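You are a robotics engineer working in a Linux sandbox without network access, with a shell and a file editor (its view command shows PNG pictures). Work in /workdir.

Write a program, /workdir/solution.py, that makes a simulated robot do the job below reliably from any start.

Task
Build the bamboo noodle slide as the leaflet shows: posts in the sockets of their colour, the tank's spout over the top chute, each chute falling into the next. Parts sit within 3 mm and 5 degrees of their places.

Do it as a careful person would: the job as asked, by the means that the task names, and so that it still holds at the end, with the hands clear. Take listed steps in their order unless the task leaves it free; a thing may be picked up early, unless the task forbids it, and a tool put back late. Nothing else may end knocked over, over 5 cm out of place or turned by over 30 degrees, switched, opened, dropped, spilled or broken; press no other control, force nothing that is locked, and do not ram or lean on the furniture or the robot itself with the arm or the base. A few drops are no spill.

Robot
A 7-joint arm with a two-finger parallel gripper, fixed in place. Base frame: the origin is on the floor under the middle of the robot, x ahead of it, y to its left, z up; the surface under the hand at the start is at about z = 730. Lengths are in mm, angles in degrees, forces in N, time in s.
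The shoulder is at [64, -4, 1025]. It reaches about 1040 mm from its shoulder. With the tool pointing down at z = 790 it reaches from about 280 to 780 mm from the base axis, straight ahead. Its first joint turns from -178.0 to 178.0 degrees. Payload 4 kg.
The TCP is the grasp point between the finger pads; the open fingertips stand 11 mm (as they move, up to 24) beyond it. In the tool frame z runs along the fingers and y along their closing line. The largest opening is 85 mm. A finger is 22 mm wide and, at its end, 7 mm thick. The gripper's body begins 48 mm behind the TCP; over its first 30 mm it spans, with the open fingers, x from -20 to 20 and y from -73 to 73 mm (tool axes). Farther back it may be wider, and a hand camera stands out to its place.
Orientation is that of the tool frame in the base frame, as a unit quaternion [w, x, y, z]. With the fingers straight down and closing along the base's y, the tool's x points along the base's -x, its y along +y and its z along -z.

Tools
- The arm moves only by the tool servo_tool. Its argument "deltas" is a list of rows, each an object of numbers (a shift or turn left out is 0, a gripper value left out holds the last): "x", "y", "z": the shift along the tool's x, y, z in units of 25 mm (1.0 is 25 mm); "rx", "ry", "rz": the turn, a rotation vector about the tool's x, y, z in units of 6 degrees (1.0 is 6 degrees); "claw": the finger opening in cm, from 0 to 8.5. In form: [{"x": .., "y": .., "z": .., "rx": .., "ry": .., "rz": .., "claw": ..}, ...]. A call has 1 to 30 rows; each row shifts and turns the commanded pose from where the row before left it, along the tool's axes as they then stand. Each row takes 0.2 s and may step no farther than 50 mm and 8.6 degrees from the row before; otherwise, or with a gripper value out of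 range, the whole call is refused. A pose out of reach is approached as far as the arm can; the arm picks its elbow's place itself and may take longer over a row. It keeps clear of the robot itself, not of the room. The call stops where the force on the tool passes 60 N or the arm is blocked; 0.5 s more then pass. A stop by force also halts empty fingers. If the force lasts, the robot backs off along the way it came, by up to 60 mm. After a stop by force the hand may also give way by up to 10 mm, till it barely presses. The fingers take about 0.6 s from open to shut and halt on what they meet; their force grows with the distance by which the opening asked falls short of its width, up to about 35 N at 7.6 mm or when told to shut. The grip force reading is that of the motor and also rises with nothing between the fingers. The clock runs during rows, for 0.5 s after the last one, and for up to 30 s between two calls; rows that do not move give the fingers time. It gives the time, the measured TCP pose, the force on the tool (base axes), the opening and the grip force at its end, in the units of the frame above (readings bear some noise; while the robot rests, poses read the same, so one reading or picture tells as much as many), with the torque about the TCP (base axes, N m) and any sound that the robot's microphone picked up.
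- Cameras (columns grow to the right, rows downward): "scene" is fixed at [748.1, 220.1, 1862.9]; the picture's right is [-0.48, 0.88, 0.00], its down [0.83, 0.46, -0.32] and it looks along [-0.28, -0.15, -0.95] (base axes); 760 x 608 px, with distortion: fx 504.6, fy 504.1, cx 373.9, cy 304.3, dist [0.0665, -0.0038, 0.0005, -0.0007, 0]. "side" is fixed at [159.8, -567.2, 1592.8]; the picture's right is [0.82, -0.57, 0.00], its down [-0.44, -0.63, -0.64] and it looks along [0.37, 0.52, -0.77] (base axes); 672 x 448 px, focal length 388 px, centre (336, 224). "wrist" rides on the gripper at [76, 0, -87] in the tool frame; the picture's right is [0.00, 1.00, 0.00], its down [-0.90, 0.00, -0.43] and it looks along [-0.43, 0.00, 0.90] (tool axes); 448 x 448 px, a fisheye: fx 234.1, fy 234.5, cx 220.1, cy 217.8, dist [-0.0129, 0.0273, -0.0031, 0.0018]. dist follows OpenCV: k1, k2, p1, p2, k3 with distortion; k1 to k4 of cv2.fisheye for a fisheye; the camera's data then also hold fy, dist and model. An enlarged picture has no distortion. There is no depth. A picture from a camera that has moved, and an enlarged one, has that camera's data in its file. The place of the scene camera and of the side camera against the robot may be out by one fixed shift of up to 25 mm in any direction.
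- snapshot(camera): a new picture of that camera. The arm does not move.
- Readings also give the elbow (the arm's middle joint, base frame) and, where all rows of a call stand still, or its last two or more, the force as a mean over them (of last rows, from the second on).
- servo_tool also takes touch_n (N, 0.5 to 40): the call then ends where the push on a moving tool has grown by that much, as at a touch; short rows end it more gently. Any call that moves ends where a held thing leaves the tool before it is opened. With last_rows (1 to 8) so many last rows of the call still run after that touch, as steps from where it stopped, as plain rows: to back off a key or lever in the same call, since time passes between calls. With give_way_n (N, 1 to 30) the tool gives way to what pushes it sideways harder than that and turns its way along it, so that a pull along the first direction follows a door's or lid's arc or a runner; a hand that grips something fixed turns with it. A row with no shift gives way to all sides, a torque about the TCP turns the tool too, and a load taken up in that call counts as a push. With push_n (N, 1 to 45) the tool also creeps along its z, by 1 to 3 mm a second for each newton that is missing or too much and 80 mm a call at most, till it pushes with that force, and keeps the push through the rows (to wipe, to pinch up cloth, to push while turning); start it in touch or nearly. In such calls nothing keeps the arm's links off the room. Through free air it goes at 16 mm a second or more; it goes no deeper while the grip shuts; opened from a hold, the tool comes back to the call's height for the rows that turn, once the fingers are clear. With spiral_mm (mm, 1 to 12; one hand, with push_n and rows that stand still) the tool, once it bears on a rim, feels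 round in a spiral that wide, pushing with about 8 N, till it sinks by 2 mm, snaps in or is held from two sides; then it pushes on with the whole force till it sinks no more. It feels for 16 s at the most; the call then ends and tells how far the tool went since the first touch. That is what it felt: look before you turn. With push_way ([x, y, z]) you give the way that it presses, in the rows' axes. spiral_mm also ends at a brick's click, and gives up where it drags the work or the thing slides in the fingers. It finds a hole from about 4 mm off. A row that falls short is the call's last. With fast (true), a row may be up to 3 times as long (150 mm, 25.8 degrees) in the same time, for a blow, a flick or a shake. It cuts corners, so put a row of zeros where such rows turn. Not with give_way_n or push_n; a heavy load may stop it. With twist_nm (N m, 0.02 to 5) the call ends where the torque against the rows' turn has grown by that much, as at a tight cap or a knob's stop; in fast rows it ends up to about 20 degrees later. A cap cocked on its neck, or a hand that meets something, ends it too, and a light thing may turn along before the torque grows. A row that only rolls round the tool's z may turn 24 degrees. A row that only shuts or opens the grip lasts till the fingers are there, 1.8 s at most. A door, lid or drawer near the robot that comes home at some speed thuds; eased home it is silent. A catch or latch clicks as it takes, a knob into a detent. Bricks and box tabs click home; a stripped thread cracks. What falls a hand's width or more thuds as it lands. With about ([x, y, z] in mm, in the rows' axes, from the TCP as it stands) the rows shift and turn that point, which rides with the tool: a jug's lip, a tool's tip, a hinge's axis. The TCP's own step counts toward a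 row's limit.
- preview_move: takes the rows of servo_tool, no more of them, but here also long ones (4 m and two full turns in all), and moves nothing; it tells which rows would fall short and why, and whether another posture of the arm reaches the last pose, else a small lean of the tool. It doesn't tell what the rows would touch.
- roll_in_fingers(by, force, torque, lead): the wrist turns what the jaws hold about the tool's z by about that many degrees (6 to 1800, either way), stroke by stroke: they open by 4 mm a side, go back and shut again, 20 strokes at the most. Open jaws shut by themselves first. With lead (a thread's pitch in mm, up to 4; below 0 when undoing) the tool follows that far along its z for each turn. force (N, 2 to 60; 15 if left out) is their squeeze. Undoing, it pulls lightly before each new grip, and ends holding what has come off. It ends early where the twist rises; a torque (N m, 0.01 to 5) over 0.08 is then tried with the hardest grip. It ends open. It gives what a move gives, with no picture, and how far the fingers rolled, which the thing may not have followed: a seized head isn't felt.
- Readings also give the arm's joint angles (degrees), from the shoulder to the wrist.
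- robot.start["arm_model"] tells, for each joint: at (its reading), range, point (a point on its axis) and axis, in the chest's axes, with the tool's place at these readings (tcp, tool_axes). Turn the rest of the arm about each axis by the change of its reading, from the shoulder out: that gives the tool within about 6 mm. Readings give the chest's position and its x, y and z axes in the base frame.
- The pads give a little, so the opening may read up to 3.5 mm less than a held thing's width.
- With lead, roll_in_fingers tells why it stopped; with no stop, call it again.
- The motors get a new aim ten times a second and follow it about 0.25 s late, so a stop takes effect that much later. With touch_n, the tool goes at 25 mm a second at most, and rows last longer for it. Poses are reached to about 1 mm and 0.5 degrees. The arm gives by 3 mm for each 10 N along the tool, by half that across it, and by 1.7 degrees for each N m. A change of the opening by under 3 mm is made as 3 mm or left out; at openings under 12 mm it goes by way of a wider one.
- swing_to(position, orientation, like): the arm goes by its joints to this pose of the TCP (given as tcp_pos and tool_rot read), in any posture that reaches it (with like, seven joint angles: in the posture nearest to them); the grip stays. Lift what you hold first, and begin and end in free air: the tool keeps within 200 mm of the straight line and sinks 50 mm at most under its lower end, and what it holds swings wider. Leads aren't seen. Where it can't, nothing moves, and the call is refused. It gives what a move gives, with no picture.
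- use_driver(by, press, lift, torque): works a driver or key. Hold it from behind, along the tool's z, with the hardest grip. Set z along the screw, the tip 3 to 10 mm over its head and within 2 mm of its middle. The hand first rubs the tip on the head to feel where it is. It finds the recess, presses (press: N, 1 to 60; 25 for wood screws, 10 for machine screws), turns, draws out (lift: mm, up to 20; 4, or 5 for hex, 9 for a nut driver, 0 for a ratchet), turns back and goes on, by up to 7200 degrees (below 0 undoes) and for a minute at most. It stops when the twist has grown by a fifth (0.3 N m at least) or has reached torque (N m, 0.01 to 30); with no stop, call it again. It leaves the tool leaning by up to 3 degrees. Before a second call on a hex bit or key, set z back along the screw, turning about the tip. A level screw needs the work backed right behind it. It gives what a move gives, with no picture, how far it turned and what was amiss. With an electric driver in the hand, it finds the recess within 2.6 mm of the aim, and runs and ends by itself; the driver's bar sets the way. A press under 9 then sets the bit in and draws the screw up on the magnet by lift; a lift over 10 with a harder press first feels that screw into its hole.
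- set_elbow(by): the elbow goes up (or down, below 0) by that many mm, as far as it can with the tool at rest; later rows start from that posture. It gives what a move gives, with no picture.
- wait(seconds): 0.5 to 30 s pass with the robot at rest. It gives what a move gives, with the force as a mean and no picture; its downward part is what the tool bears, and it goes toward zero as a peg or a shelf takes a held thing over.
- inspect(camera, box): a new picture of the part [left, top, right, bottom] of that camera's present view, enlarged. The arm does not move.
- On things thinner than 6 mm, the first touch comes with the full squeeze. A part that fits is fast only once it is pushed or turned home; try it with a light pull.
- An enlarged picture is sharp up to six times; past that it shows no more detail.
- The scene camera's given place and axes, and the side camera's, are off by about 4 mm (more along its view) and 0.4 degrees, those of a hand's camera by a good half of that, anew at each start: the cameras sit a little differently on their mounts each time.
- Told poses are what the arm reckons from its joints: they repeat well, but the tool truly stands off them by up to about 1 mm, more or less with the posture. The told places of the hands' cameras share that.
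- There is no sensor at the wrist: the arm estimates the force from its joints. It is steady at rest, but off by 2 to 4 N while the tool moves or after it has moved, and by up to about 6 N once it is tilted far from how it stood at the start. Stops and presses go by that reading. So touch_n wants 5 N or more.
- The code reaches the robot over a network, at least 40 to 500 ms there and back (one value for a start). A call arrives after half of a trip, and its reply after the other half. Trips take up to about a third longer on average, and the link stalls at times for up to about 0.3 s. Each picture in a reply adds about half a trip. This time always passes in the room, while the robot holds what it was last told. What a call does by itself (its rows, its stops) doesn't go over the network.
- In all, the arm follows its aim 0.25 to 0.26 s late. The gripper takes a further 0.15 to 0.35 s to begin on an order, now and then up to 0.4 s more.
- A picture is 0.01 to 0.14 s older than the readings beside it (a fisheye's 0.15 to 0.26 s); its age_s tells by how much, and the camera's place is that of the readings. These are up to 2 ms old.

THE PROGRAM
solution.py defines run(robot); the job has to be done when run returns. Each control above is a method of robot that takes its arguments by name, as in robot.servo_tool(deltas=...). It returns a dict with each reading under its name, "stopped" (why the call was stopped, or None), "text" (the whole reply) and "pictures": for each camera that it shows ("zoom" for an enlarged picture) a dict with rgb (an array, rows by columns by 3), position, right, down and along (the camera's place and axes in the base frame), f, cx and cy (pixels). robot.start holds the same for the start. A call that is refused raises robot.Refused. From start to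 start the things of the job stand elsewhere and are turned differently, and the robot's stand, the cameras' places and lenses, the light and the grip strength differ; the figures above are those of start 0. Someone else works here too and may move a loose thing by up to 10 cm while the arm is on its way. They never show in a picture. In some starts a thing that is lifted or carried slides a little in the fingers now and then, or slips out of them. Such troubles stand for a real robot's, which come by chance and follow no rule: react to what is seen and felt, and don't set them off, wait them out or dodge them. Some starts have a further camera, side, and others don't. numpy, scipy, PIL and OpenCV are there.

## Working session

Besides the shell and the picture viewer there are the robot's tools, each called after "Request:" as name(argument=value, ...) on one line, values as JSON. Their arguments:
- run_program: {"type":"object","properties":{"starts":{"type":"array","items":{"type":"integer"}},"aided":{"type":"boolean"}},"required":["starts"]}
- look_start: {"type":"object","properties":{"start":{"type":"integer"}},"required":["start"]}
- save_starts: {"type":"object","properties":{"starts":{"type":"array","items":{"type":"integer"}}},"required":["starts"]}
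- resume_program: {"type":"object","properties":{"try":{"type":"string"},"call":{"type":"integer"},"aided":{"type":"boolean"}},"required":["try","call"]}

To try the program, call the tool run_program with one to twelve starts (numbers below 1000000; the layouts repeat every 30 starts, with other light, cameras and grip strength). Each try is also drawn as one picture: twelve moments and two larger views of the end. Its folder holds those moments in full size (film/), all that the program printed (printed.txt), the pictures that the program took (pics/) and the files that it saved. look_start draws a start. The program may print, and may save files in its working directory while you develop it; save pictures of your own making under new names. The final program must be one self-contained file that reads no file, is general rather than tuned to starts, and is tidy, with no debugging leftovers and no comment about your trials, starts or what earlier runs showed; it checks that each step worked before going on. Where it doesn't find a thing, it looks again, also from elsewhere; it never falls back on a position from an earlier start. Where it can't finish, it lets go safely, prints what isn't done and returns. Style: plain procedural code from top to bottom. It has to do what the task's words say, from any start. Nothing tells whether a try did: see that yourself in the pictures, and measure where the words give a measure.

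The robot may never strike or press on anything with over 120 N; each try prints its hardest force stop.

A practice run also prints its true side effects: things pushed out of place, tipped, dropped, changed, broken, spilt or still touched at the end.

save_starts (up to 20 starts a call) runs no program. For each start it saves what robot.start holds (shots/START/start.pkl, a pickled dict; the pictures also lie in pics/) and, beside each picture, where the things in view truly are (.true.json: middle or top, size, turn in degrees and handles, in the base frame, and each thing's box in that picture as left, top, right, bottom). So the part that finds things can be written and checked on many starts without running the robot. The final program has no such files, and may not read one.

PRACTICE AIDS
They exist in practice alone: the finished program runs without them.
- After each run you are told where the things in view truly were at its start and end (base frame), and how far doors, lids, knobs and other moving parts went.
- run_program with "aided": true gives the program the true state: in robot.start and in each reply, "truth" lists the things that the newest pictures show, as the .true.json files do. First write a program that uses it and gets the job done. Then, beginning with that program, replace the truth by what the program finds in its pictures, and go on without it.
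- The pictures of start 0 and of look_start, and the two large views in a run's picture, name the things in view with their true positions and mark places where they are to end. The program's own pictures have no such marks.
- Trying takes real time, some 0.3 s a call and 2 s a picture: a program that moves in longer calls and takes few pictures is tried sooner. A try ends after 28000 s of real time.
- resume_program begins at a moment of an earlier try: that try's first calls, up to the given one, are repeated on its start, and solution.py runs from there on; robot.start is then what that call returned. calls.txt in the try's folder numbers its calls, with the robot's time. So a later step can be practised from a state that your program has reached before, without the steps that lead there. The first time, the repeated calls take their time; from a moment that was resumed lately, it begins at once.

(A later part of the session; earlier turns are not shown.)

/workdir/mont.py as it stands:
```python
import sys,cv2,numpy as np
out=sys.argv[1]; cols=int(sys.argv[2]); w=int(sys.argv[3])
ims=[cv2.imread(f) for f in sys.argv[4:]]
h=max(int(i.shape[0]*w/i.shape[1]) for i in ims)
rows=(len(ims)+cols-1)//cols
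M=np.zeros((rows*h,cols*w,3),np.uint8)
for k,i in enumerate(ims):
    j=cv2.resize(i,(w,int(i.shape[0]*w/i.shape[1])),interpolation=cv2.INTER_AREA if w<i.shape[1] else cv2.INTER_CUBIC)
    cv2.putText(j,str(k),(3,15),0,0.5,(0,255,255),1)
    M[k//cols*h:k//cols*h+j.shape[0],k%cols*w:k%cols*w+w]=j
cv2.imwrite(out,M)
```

Request:
run_program(starts=[0,2,7,13], aided=true)

```text
start 0: the program ran to its end; ended at 58 s after 45 calls; force stops 0; side effects: none; picture: runs/012_start0/film.png
truly, at the start (base frame, mm): noodle slide board middle [432.0, 54.0, 752.0], turned -92.0 degrees; short bamboo post middle [310.0, 262.0, 758.0], turned 85.0 degrees; short bamboo post middle [444.0, 610.0, 758.0], turned 174.0 degrees; medium bamboo post middle [462.0, 343.0, 784.0], turned -69.0 degrees; medium bamboo post middle [558.0, 532.0, 784.0], turned -162.0 degrees; long bamboo post middle [390.0, 323.0, 808.0], turned -7.0 degrees; long bamboo post middle [620.0, 525.0, 808.0], turned 1.0 degrees; tank bamboo post middle [373.0, 422.0, 836.0], turned -95.0 degrees; bamboo chute middle [766.0, 374.0, 758.0], turned -45.0 degrees; bamboo chute middle [592.0, 389.0, 758.0], turned 90.0 degrees; bamboo chute middle [711.0, 214.0, 758.0], turned -9.0 degrees; bamboo water tank middle [321.0, -398.0, 760.0], turned -93.0 degrees; tank lid middle [343.0, -295.0, 744.0], turned 170.0 degrees; catch tub middle [368.0, -185.0, 751.0], turned -90.0 degrees; bamboo sieve middle [490.0, -199.0, 746.0], turned -94.0 degrees; dipping cup middle [492.0, -313.0, 754.0], turned 36.0 degrees
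truly, at the end (base frame, mm): noodle slide board middle [432.0, 54.0, 752.0], turned -92.0 degrees; short bamboo post middle [310.0, 262.0, 758.0], turned 85.0 degrees; short bamboo post middle [444.0, 610.0, 758.0], turned 174.0 degrees; medium bamboo post middle [462.0, 343.0, 784.0], turned -69.0 degrees; medium bamboo post middle [558.0, 532.0, 784.0], turned -162.0 degrees; long bamboo post middle [390.0, 323.0, 808.0], turned -7.0 degrees; long bamboo post middle [620.0, 525.0, 808.0], turned 1.0 degrees; tank bamboo post middle [373.0, 422.0, 836.0], turned -95.0 degrees; bamboo chute middle [766.0, 374.0, 758.0], turned -45.0 degrees; bamboo chute middle [592.0, 389.0, 758.0], turned 90.0 degrees; bamboo chute middle [711.0, 214.0, 758.0], turned -9.0 degrees; bamboo water tank middle [321.0, -398.0, 760.0], turned -93.0 degrees; tank lid middle [343.0, -295.0, 744.0], turned 170.0 degrees; catch tub middle [368.0, -185.0, 751.0], turned -90.0 degrees; bamboo sieve middle [490.0, -199.0, 746.0], turned -94.0 degrees; dipping cup middle [492.0, -313.0, 754.0], turned 36.0 degrees
[{'name': 'noodle slide board', 'centre': [432.0, 54.0, 752.0], 'size': [330.0, 270.0, 44.0], 'yaw': -92.0, 'tilt': 0, 'foot_top_z': [730.0, 774.0]}]
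[ 0.21 -0.16 -0.15 -0.09  0.06  0.05] 1.8 9.9
[-0.38 -0.12 -0.21  0.19 -0.15 -0.07] -10.1 13.7
[-0.04 -0.12  0.17 -0.26  0.08  0.06] -26.9 16.8
[-0.43 -0.29 -0.24  0.   -0.12  0.08] -42.3 20.4
[-0.2  -0.68  0.32  0.15  0.08 -0.03] -53.0 23.2
[-0.42 -0.9  -0.01 -0.04 -0.07 -0.04] -46.4 26.9
[ 0.25 -0.87 -0.02 -0.02 -0.15 -0.11] -42.0 30.2
[-0.02 -1.23 -0.26 -0.02 -0.04 -0.3 ] -37.1 33.6
[-0.66 -1.46 -0.79 -0.05 -0.03 -0.13] -33.9 36.7
[ 0.02 -1.24 -1.02  0.16  0.   -0.04] -28.8 40.0
[  -4.    5.  104.   -0.   70. -113.] [ 394.  -22. 1029.]
[-1.06  0.06 -0.82 -0.06  0.1   0.07] -24.6 44.5
[  1.  20.  86.  -0.  75. -33.] [ 504.    9. 1029.]
[-0.9  -0.99 -0.92  0.    0.    0.06] -40.3 48.0
[15. 20. 86.  0. 75. 33.] [ 489.  118. 1029.]
[ 0.93 -1.12 -0.62 -0.16 -0.2   0.21] -60.8 51.8
[ 20.   5. 104.   0.  70. 113.] [ 374.  116. 1029.]
[ 0.47  1.78 -0.52 -0.11  0.05  0.03] -95.6 55.9

start 2: the program ran to its end; ended at 57 s after 45 calls; force stops 0; side effects: none; picture: runs/012_start2/film.png
truly, at the start (base frame, mm): noodle slide board middle [468.0, 130.0, 752.0], turned -90.0 degrees; short bamboo post middle [297.0, 327.0, 758.0], turned -6.0 degrees; short bamboo post middle [628.0, 401.0, 758.0], turned 178.0 degrees; medium bamboo post middle [303.0, 566.0, 784.0], turned 151.0 degrees; medium bamboo post middle [335.0, 391.0, 784.0], turned 3.0 degrees; long bamboo post middle [668.0, 336.0, 808.0], turned -176.0 degrees; long bamboo post middle [412.0, 376.0, 808.0], turned 51.0 degrees; tank bamboo post middle [401.0, 532.0, 836.0], turned -78.0 degrees; bamboo chute middle [484.0, 433.0, 758.0], turned -91.0 degrees; bamboo chute middle [537.0, 600.0, 758.0], turned 177.0 degrees; bamboo chute middle [689.0, 467.0, 758.0], turned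 -176.0 degrees; bamboo water tank middle [311.0, -261.0, 760.0], turned -108.0 degrees; tank lid middle [488.0, -293.0, 744.0], turned 4.0 degrees; catch tub middle [384.0, -135.0, 751.0], turned -91.0 degrees; bamboo sieve middle [518.0, -133.0, 746.0], turned -89.0 degrees; dipping cup middle [457.0, -410.0, 754.0], turned 51.0 degrees
truly, at the end (base frame, mm): noodle slide board middle [468.0, 130.0, 752.0], turned -90.0 degrees; short bamboo post middle [297.0, 327.0, 758.0], turned -6.0 degrees; short bamboo post middle [628.0, 401.0, 758.0], turned 178.0 degrees; medium bamboo post middle [303.0, 566.0, 784.0], turned 151.0 degrees; medium bamboo post middle [335.0, 391.0, 784.0], turned 3.0 degrees; long bamboo post middle [668.0, 336.0, 808.0], turned -176.0 degrees; long bamboo post middle [412.0, 376.0, 808.0], turned 51.0 degrees; tank bamboo post middle [401.0, 532.0, 836.0], turned -78.0 degrees; bamboo chute middle [484.0, 433.0, 758.0], turned -91.0 degrees; bamboo chute middle [537.0, 600.0, 758.0], turned 177.0 degrees; bamboo chute middle [689.0, 467.0, 758.0], turned -176.0 degrees; bamboo water tank middle [311.0, -261.0, 760.0], turned -108.0 degrees; tank lid middle [488.0, -293.0, 744.0], turned 4.0 degrees; catch tub middle [384.0, -135.0, 751.0], turned -91.0 degrees; bamboo sieve middle [518.0, -133.0, 746.0], turned -89.0 degrees; dipping cup middle [457.0, -410.0, 754.0], turned 51.0 degrees
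[{'name': 'noodle slide board', 'centre': [468.0, 130.0, 752.0], 'size': [330.0, 270.0, 44.0], 'yaw': -90.0, 'tilt': 0, 'foot_top_z': [730.0, 774.0]}]
[-0.08 -0.09 -0.18  0.03  0.16 -0.18] -2.8 8.9
[-0.02 -0.25 -0.04 -0.3  -0.02  0.08] -15.0 12.5
[-0.13 -0.11 -0.09 -0.04 -0.18  0.1 ] -27.3 15.3
[ 0.13 -0.33  0.25 -0.04 -0.11  0.29] -40.3 18.8
[ 0.05 -0.55  0.21  0.06  0.02 -0.06] -53.6 21.3
[-0.2  -0.67 -0.01  0.13  0.01  0.15] -46.9 25.0
[-0.09 -1.13 -0.07 -0.1   0.18 -0.13] -42.6 27.4
[ 0.16 -1.42 -0.4   0.31  0.08 -0.22] -38.0 30.8
[ 0.3  -1.53 -0.89  0.08 -0.04 -0.21] -34.2 33.5
[-0.25 -0.97 -0.82  0.    0.05  0.18] -28.9 37.3
[   7.   12.   96.   -0.   72. -115.] [ 443.   49. 1029.]
[-0.9   0.21 -0.32  0.07 -0.09 -0.24] -24.2 41.5
[ 11.  27.  75.  -0.  79. -34.] [ 547.   98. 1029.]
[-0.18 -1.5  -0.72 -0.16 -0.2  -0.07] -41.4 45.0
[24. 27. 75.  0. 79. 34.] [ 514.  202. 1029.]
[ 1.47 -0.52 -0.22  0.   -0.    0.03] -60.9 48.9
[ 28.  12.  96.   0.  72. 115.] [ 400.  182. 1029.]
[ 0.51  1.06 -0.22  0.29 -0.22  0.01] -90.7 52.7

start 7: the program ran to its end; ended at 67 s after 45 calls; force stops 0; side effects: none; picture: runs/012_start7/film.png
truly, at the start (base frame, mm): noodle slide board middle [525.0, 25.0, 752.0], turned 176.0 degrees; short bamboo post middle [300.0, 219.0, 758.0], turned 175.0 degrees; short bamboo post middle [317.0, 135.0, 758.0], turned 27.0 degrees; medium bamboo post middle [358.0, 228.0, 784.0], turned -130.0 degrees; medium bamboo post middle [450.0, 237.0, 784.0], turned 139.0 degrees; long bamboo post middle [730.0, 225.0, 808.0], turned 82.0 degrees; long bamboo post middle [408.0, 524.0, 808.0], turned 23.0 degrees; tank bamboo post middle [322.0, 283.0, 836.0], turned 169.0 degrees; bamboo chute middle [478.0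, 386.0, 758.0], turned -93.0 degrees; bamboo chute middle [556.0, 363.0, 758.0], turned -90.0 degrees; bamboo chute middle [654.0, 368.0, 758.0], turned -112.0 degrees; bamboo water tank middle [450.0, -435.0, 760.0], turned -104.0 degrees; tank lid middle [363.0, -344.0, 744.0], turned -10.0 degrees; catch tub middle [386.0, -233.0, 751.0], turned -84.0 degrees; bamboo sieve middle [527.0, -232.0, 746.0], turned -1.0 degrees; dipping cup middle [581.0, -475.0, 754.0], turned -6.0 degrees
truly, at the end (base frame, mm): noodle slide board middle [525.0, 25.0, 752.0], turned 176.0 degrees; short bamboo post middle [300.0, 219.0, 758.0], turned 175.0 degrees; short bamboo post middle [317.0, 135.0, 758.0], turned 27.0 degrees; medium bamboo post middle [358.0, 228.0, 784.0], turned -130.0 degrees; medium bamboo post middle [450.0, 237.0, 784.0], turned 139.0 degrees; long bamboo post middle [730.0, 225.0, 808.0], turned 82.0 degrees; long bamboo post middle [408.0, 524.0, 808.0], turned 23.0 degrees; tank bamboo post middle [322.0, 283.0, 836.0], turned 169.0 degrees; bamboo chute middle [478.0, 386.0, 758.0], turned -93.0 degrees; bamboo chute middle [556.0, 363.0, 758.0], turned -90.0 degrees; bamboo chute middle [654.0, 368.0, 758.0], turned -112.0 degrees; bamboo water tank middle [450.0, -435.0, 760.0], turned -104.0 degrees; tank lid middle [363.0, -344.0, 744.0], turned -10.0 degrees; catch tub middle [386.0, -233.0, 751.0], turned -84.0 degrees; bamboo sieve middle [527.0, -232.0, 746.0], turned -1.0 degrees; dipping cup middle [581.0, -475.0, 754.0], turned -6.0 degrees
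[{'name': 'noodle slide board', 'centre': [525.0, 25.0, 752.0], 'size': [330.0, 270.0, 44.0], 'yaw': 176.0, 'tilt': 0, 'foot_top_z': [730.0, 774.0]}]
[ 0.19 -0.43 -0.27  0.12  0.11 -0.16] -1.3 10.1
[ 0.18  0.26  0.28 -0.01 -0.09 -0.22] -13.2 14.0
[-0.15  0.48  0.45 -0.15 -0.04  0.08] -26.0 17.9
[-0.51  0.38 -0.16 -0.07  0.13  0.14] -41.7 20.3
[-0.91 -0.21 -0.24 -0.1  -0.03  0.17] -54.2 23.7
[-0.83  0.14 -0.09  0.19  0.03 -0.14] -47.9 27.7
[ 0.34 -1.9   0.13 -0.16 -0.19 -0.01] -45.8 31.2
[-0.57 -1.96 -0.41 -0.24  0.07  0.13] -41.5 34.7
[-0.72 -1.97 -0.82  0.14 -0.07  0.03] -37.1 38.0
[-0.12 -1.8  -0.31  0.33  0.08 -0.12] -32.8 41.9
[  -6.   17.   90.   -0.   74. -115.] [ 480.  -47. 1029.]
[-1.46 -0.08 -0.32 -0.21  0.14  0.08] -21.3 47.0
[ -3.  32.  66.  -0.  82. -34.] [ 593.  -26. 1029.]
[-0.22 -1.3  -0.12 -0.11  0.04 -0.09] -38.5 51.1
[ 9. 32. 66.  0. 82. 34.] [ 587.   83. 1029.]
[ 1.13 -0.07 -0.12 -0.06 -0.15  0.01] -56.5 54.9
[ 13.  17.  90.   0.  74. 115.] [ 472.   92. 1029.]
[ 0.35  1.08  0.18 -0.1   0.05  0.18] -84.7 59.8

start 13: the program ran to its end; ended at 70 s after 45 calls; force stops 0; side effects: none; picture: runs/012_start13/film.png
truly, at the start (base frame, mm): noodle slide board middle [468.0, 30.0, 752.0], turned -90.0 degrees; short bamboo post middle [712.0, 118.0, 758.0], turned 2.0 degrees; short bamboo post middle [563.0, 524.0, 758.0], turned 148.0 degrees; medium bamboo post middle [336.0, 277.0, 784.0], turned 84.0 degrees; medium bamboo post middle [334.0, 331.0, 784.0], turned 40.0 degrees; long bamboo post middle [371.0, 475.0, 808.0], turned 25.0 degrees; long bamboo post middle [399.0, 295.0, 808.0], turned -134.0 degrees; tank bamboo post middle [396.0, 395.0, 836.0], turned 151.0 degrees; bamboo chute middle [474.0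, 353.0, 758.0], turned -95.0 degrees; bamboo chute middle [550.0, 346.0, 758.0], turned -90.0 degrees; bamboo chute middle [791.0, 328.0, 758.0], turned -38.0 degrees; bamboo water tank middle [376.0, -330.0, 760.0], turned -2.0 degrees; tank lid middle [534.0, -350.0, 744.0], turned 128.0 degrees; catch tub middle [383.0, -206.0, 751.0], turned -97.0 degrees; bamboo sieve middle [520.0, -220.0, 746.0], turned 179.0 degrees; dipping cup middle [607.0, -492.0, 754.0], turned -42.0 degrees
truly, at the end (base frame, mm): noodle slide board middle [468.0, 30.0, 752.0], turned -90.0 degrees; short bamboo post middle [712.0, 118.0, 758.0], turned 2.0 degrees; short bamboo post middle [563.0, 524.0, 758.0], turned 148.0 degrees; medium bamboo post middle [336.0, 277.0, 784.0], turned 84.0 degrees; medium bamboo post middle [334.0, 331.0, 784.0], turned 40.0 degrees; long bamboo post middle [371.0, 475.0, 808.0], turned 25.0 degrees; long bamboo post middle [399.0, 295.0, 808.0], turned -134.0 degrees; tank bamboo post middle [396.0, 395.0, 836.0], turned 151.0 degrees; bamboo chute middle [474.0, 353.0, 758.0], turned -95.0 degrees; bamboo chute middle [550.0, 346.0, 758.0], turned -90.0 degrees; bamboo chute middle [791.0, 328.0, 758.0], turned -38.0 degrees; bamboo water tank middle [376.0, -330.0, 760.0], turned -2.0 degrees; tank lid middle [534.0, -350.0, 744.0], turned 128.0 degrees; catch tub middle [383.0, -206.0, 751.0], turned -97.0 degrees; bamboo sieve middle [520.0, -220.0, 746.0], turned 179.0 degrees; dipping cup middle [607.0, -492.0, 754.0], turned -42.0 degrees
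[{'name': 'noodle slide board', 'centre': [468.0, 30.0, 752.0], 'size': [330.0, 270.0, 44.0], 'yaw': -90.0, 'tilt': 0, 'foot_top_z': [730.0, 774.0]}]
[-0.46  0.12  0.08 -0.11  0.05  0.15] -1.7 9.5
[ 0.06 -0.25 -0.22 -0.03 -0.09 -0.12] -13.7 14.0
[-0.38  0.39  0.23  0.07 -0.04  0.13] -26.2 18.0
[-0.25  0.04 -0.26 -0.07 -0.26  0.06] -42.2 21.3
[ 0.15 -0.2  -0.07  0.1  -0.18  0.28] -54.6 25.2
[-0.2  -1.02  0.21 -0.28 -0.17  0.06] -45.5 28.9
[ 0.31 -1.86 -0.11  0.19 -0.23  0.07] -41.1 32.3
[ 0.15 -2.13 -0.51  0.13 -0.04  0.09] -38.0 36.8
[ 0.14 -1.63 -0.63 -0.14 -0.01 -0.26] -34.6 40.6
[-0.44 -1.41 -1.01  0.08  0.05 -0.17] -29.5 43.5
[  -7.    9.   99.   -0.   71. -114.] [ 424.  -43. 1029.]
[-0.86  0.85 -0.52 -0.06  0.1  -0.13] -19.9 48.6
[ -2.  24.  79.  -0.  77. -33.] [ 537.  -20. 1029.]
[-0.14 -0.54 -0.52  0.15 -0.29  0.1 ] -37.4 52.9
[11. 24. 79.  0. 77. 33.] [ 529.   89. 1029.]
[ 0.52 -0.76 -0.52 -0.26  0.02  0.26] -57.2 57.6
[ 15.   9.  99.   0.  71. 114.] [ 414.   96. 1029.]
[ 0.91  0.93 -0.42 -0.05 -0.1   0.24] -89.4 63.3
```

```bash
cd /workdir; ls runs
```

```text
002_start0
003_start0
004_start0
005_start0
006_start0
007_start0
008_start0
009_start0
010_start0
011_start0
012_start0
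012_start13
012_start2
012_start7
```

```bash
cd /workdir && python3 mont.py pics/m1.png 5 400 $(ls runs/012_start13/pics/*zoom.png) $(ls runs/012_start7/pics/*zoom.png | sed -n '3,8p'); grep -h swing runs/010_start0/printed.txt | head -12
```

```text
swing [ 450   50 1050] err [0.  0.5 0.1] [0.   0.34 0.34] None [7.8, 12.3, 0.8, 91.8, -0.2, 76.2, -6.7] [ 7. 12.  0. 92. -0. 76. -7.] 7.8 6.7
swing [ 450  300 1100] err [ 0.   0.4 -0.1] [-0.25  0.07  0.04] None [36.7, 25.3, -1.5, 64.1, 0.8, 90.9, -18.0] [ 38.  25.   0.  64.  -0.  91. -18.] 2.3 2.5
swing [ 495.4  384.7 1006.3] err [ 0.1 -0.   0.5] [-0.31 -0.15  0.03] None [39.1, 49.0, -1.8, 39.1, -1.9, 101.3, -20.7] [ 40.  49.   0.  39.  -3. 101. -20.] 1.8 1.2
swing [ 472.7  263.3 1022.6] err [ 0.4 -0.4  0.2] [ 0.11 -0.04 -0.26] None [27.0, 27.2, 1.4, 75.9, -10.6, 79.4, -73.8] [ 26.  27.   0.  76. -10.  79. -74.] 3.9 2.4
swing [ 450    0 1100] err [-0.1 -0.4 -0.3] [ 0.23  0.11 -0.11] None [0.1, 10.6, 0.6, 84.8, -0.3, 84.8, 0.4] [ 0. 11.  0. 85. -0. 85. -0.] 4.9 3.5
swing [ 374.5 -265.3  979. ] err [-0.2 -0.4 -0.3] [ 0.12 -0.03 -0.01] None [-39.8, 3.9, 5.8, 122.2, -13.9, 30.4, 26.1] [-45.   4.   0. 122. -12.  30.  24.] 3.5 2.5
swing [ 492.8 -313.8  923.9] err [ 0.4 -0.3 -0.2] [ 0.18  0.14 -0.01] None [-33.3, 47.7, 1.5, 58.1, 2.6, 89.0, 14.3] [-34.  47.   0.  59.   4.  89.  13.] 4.2 2.8
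```

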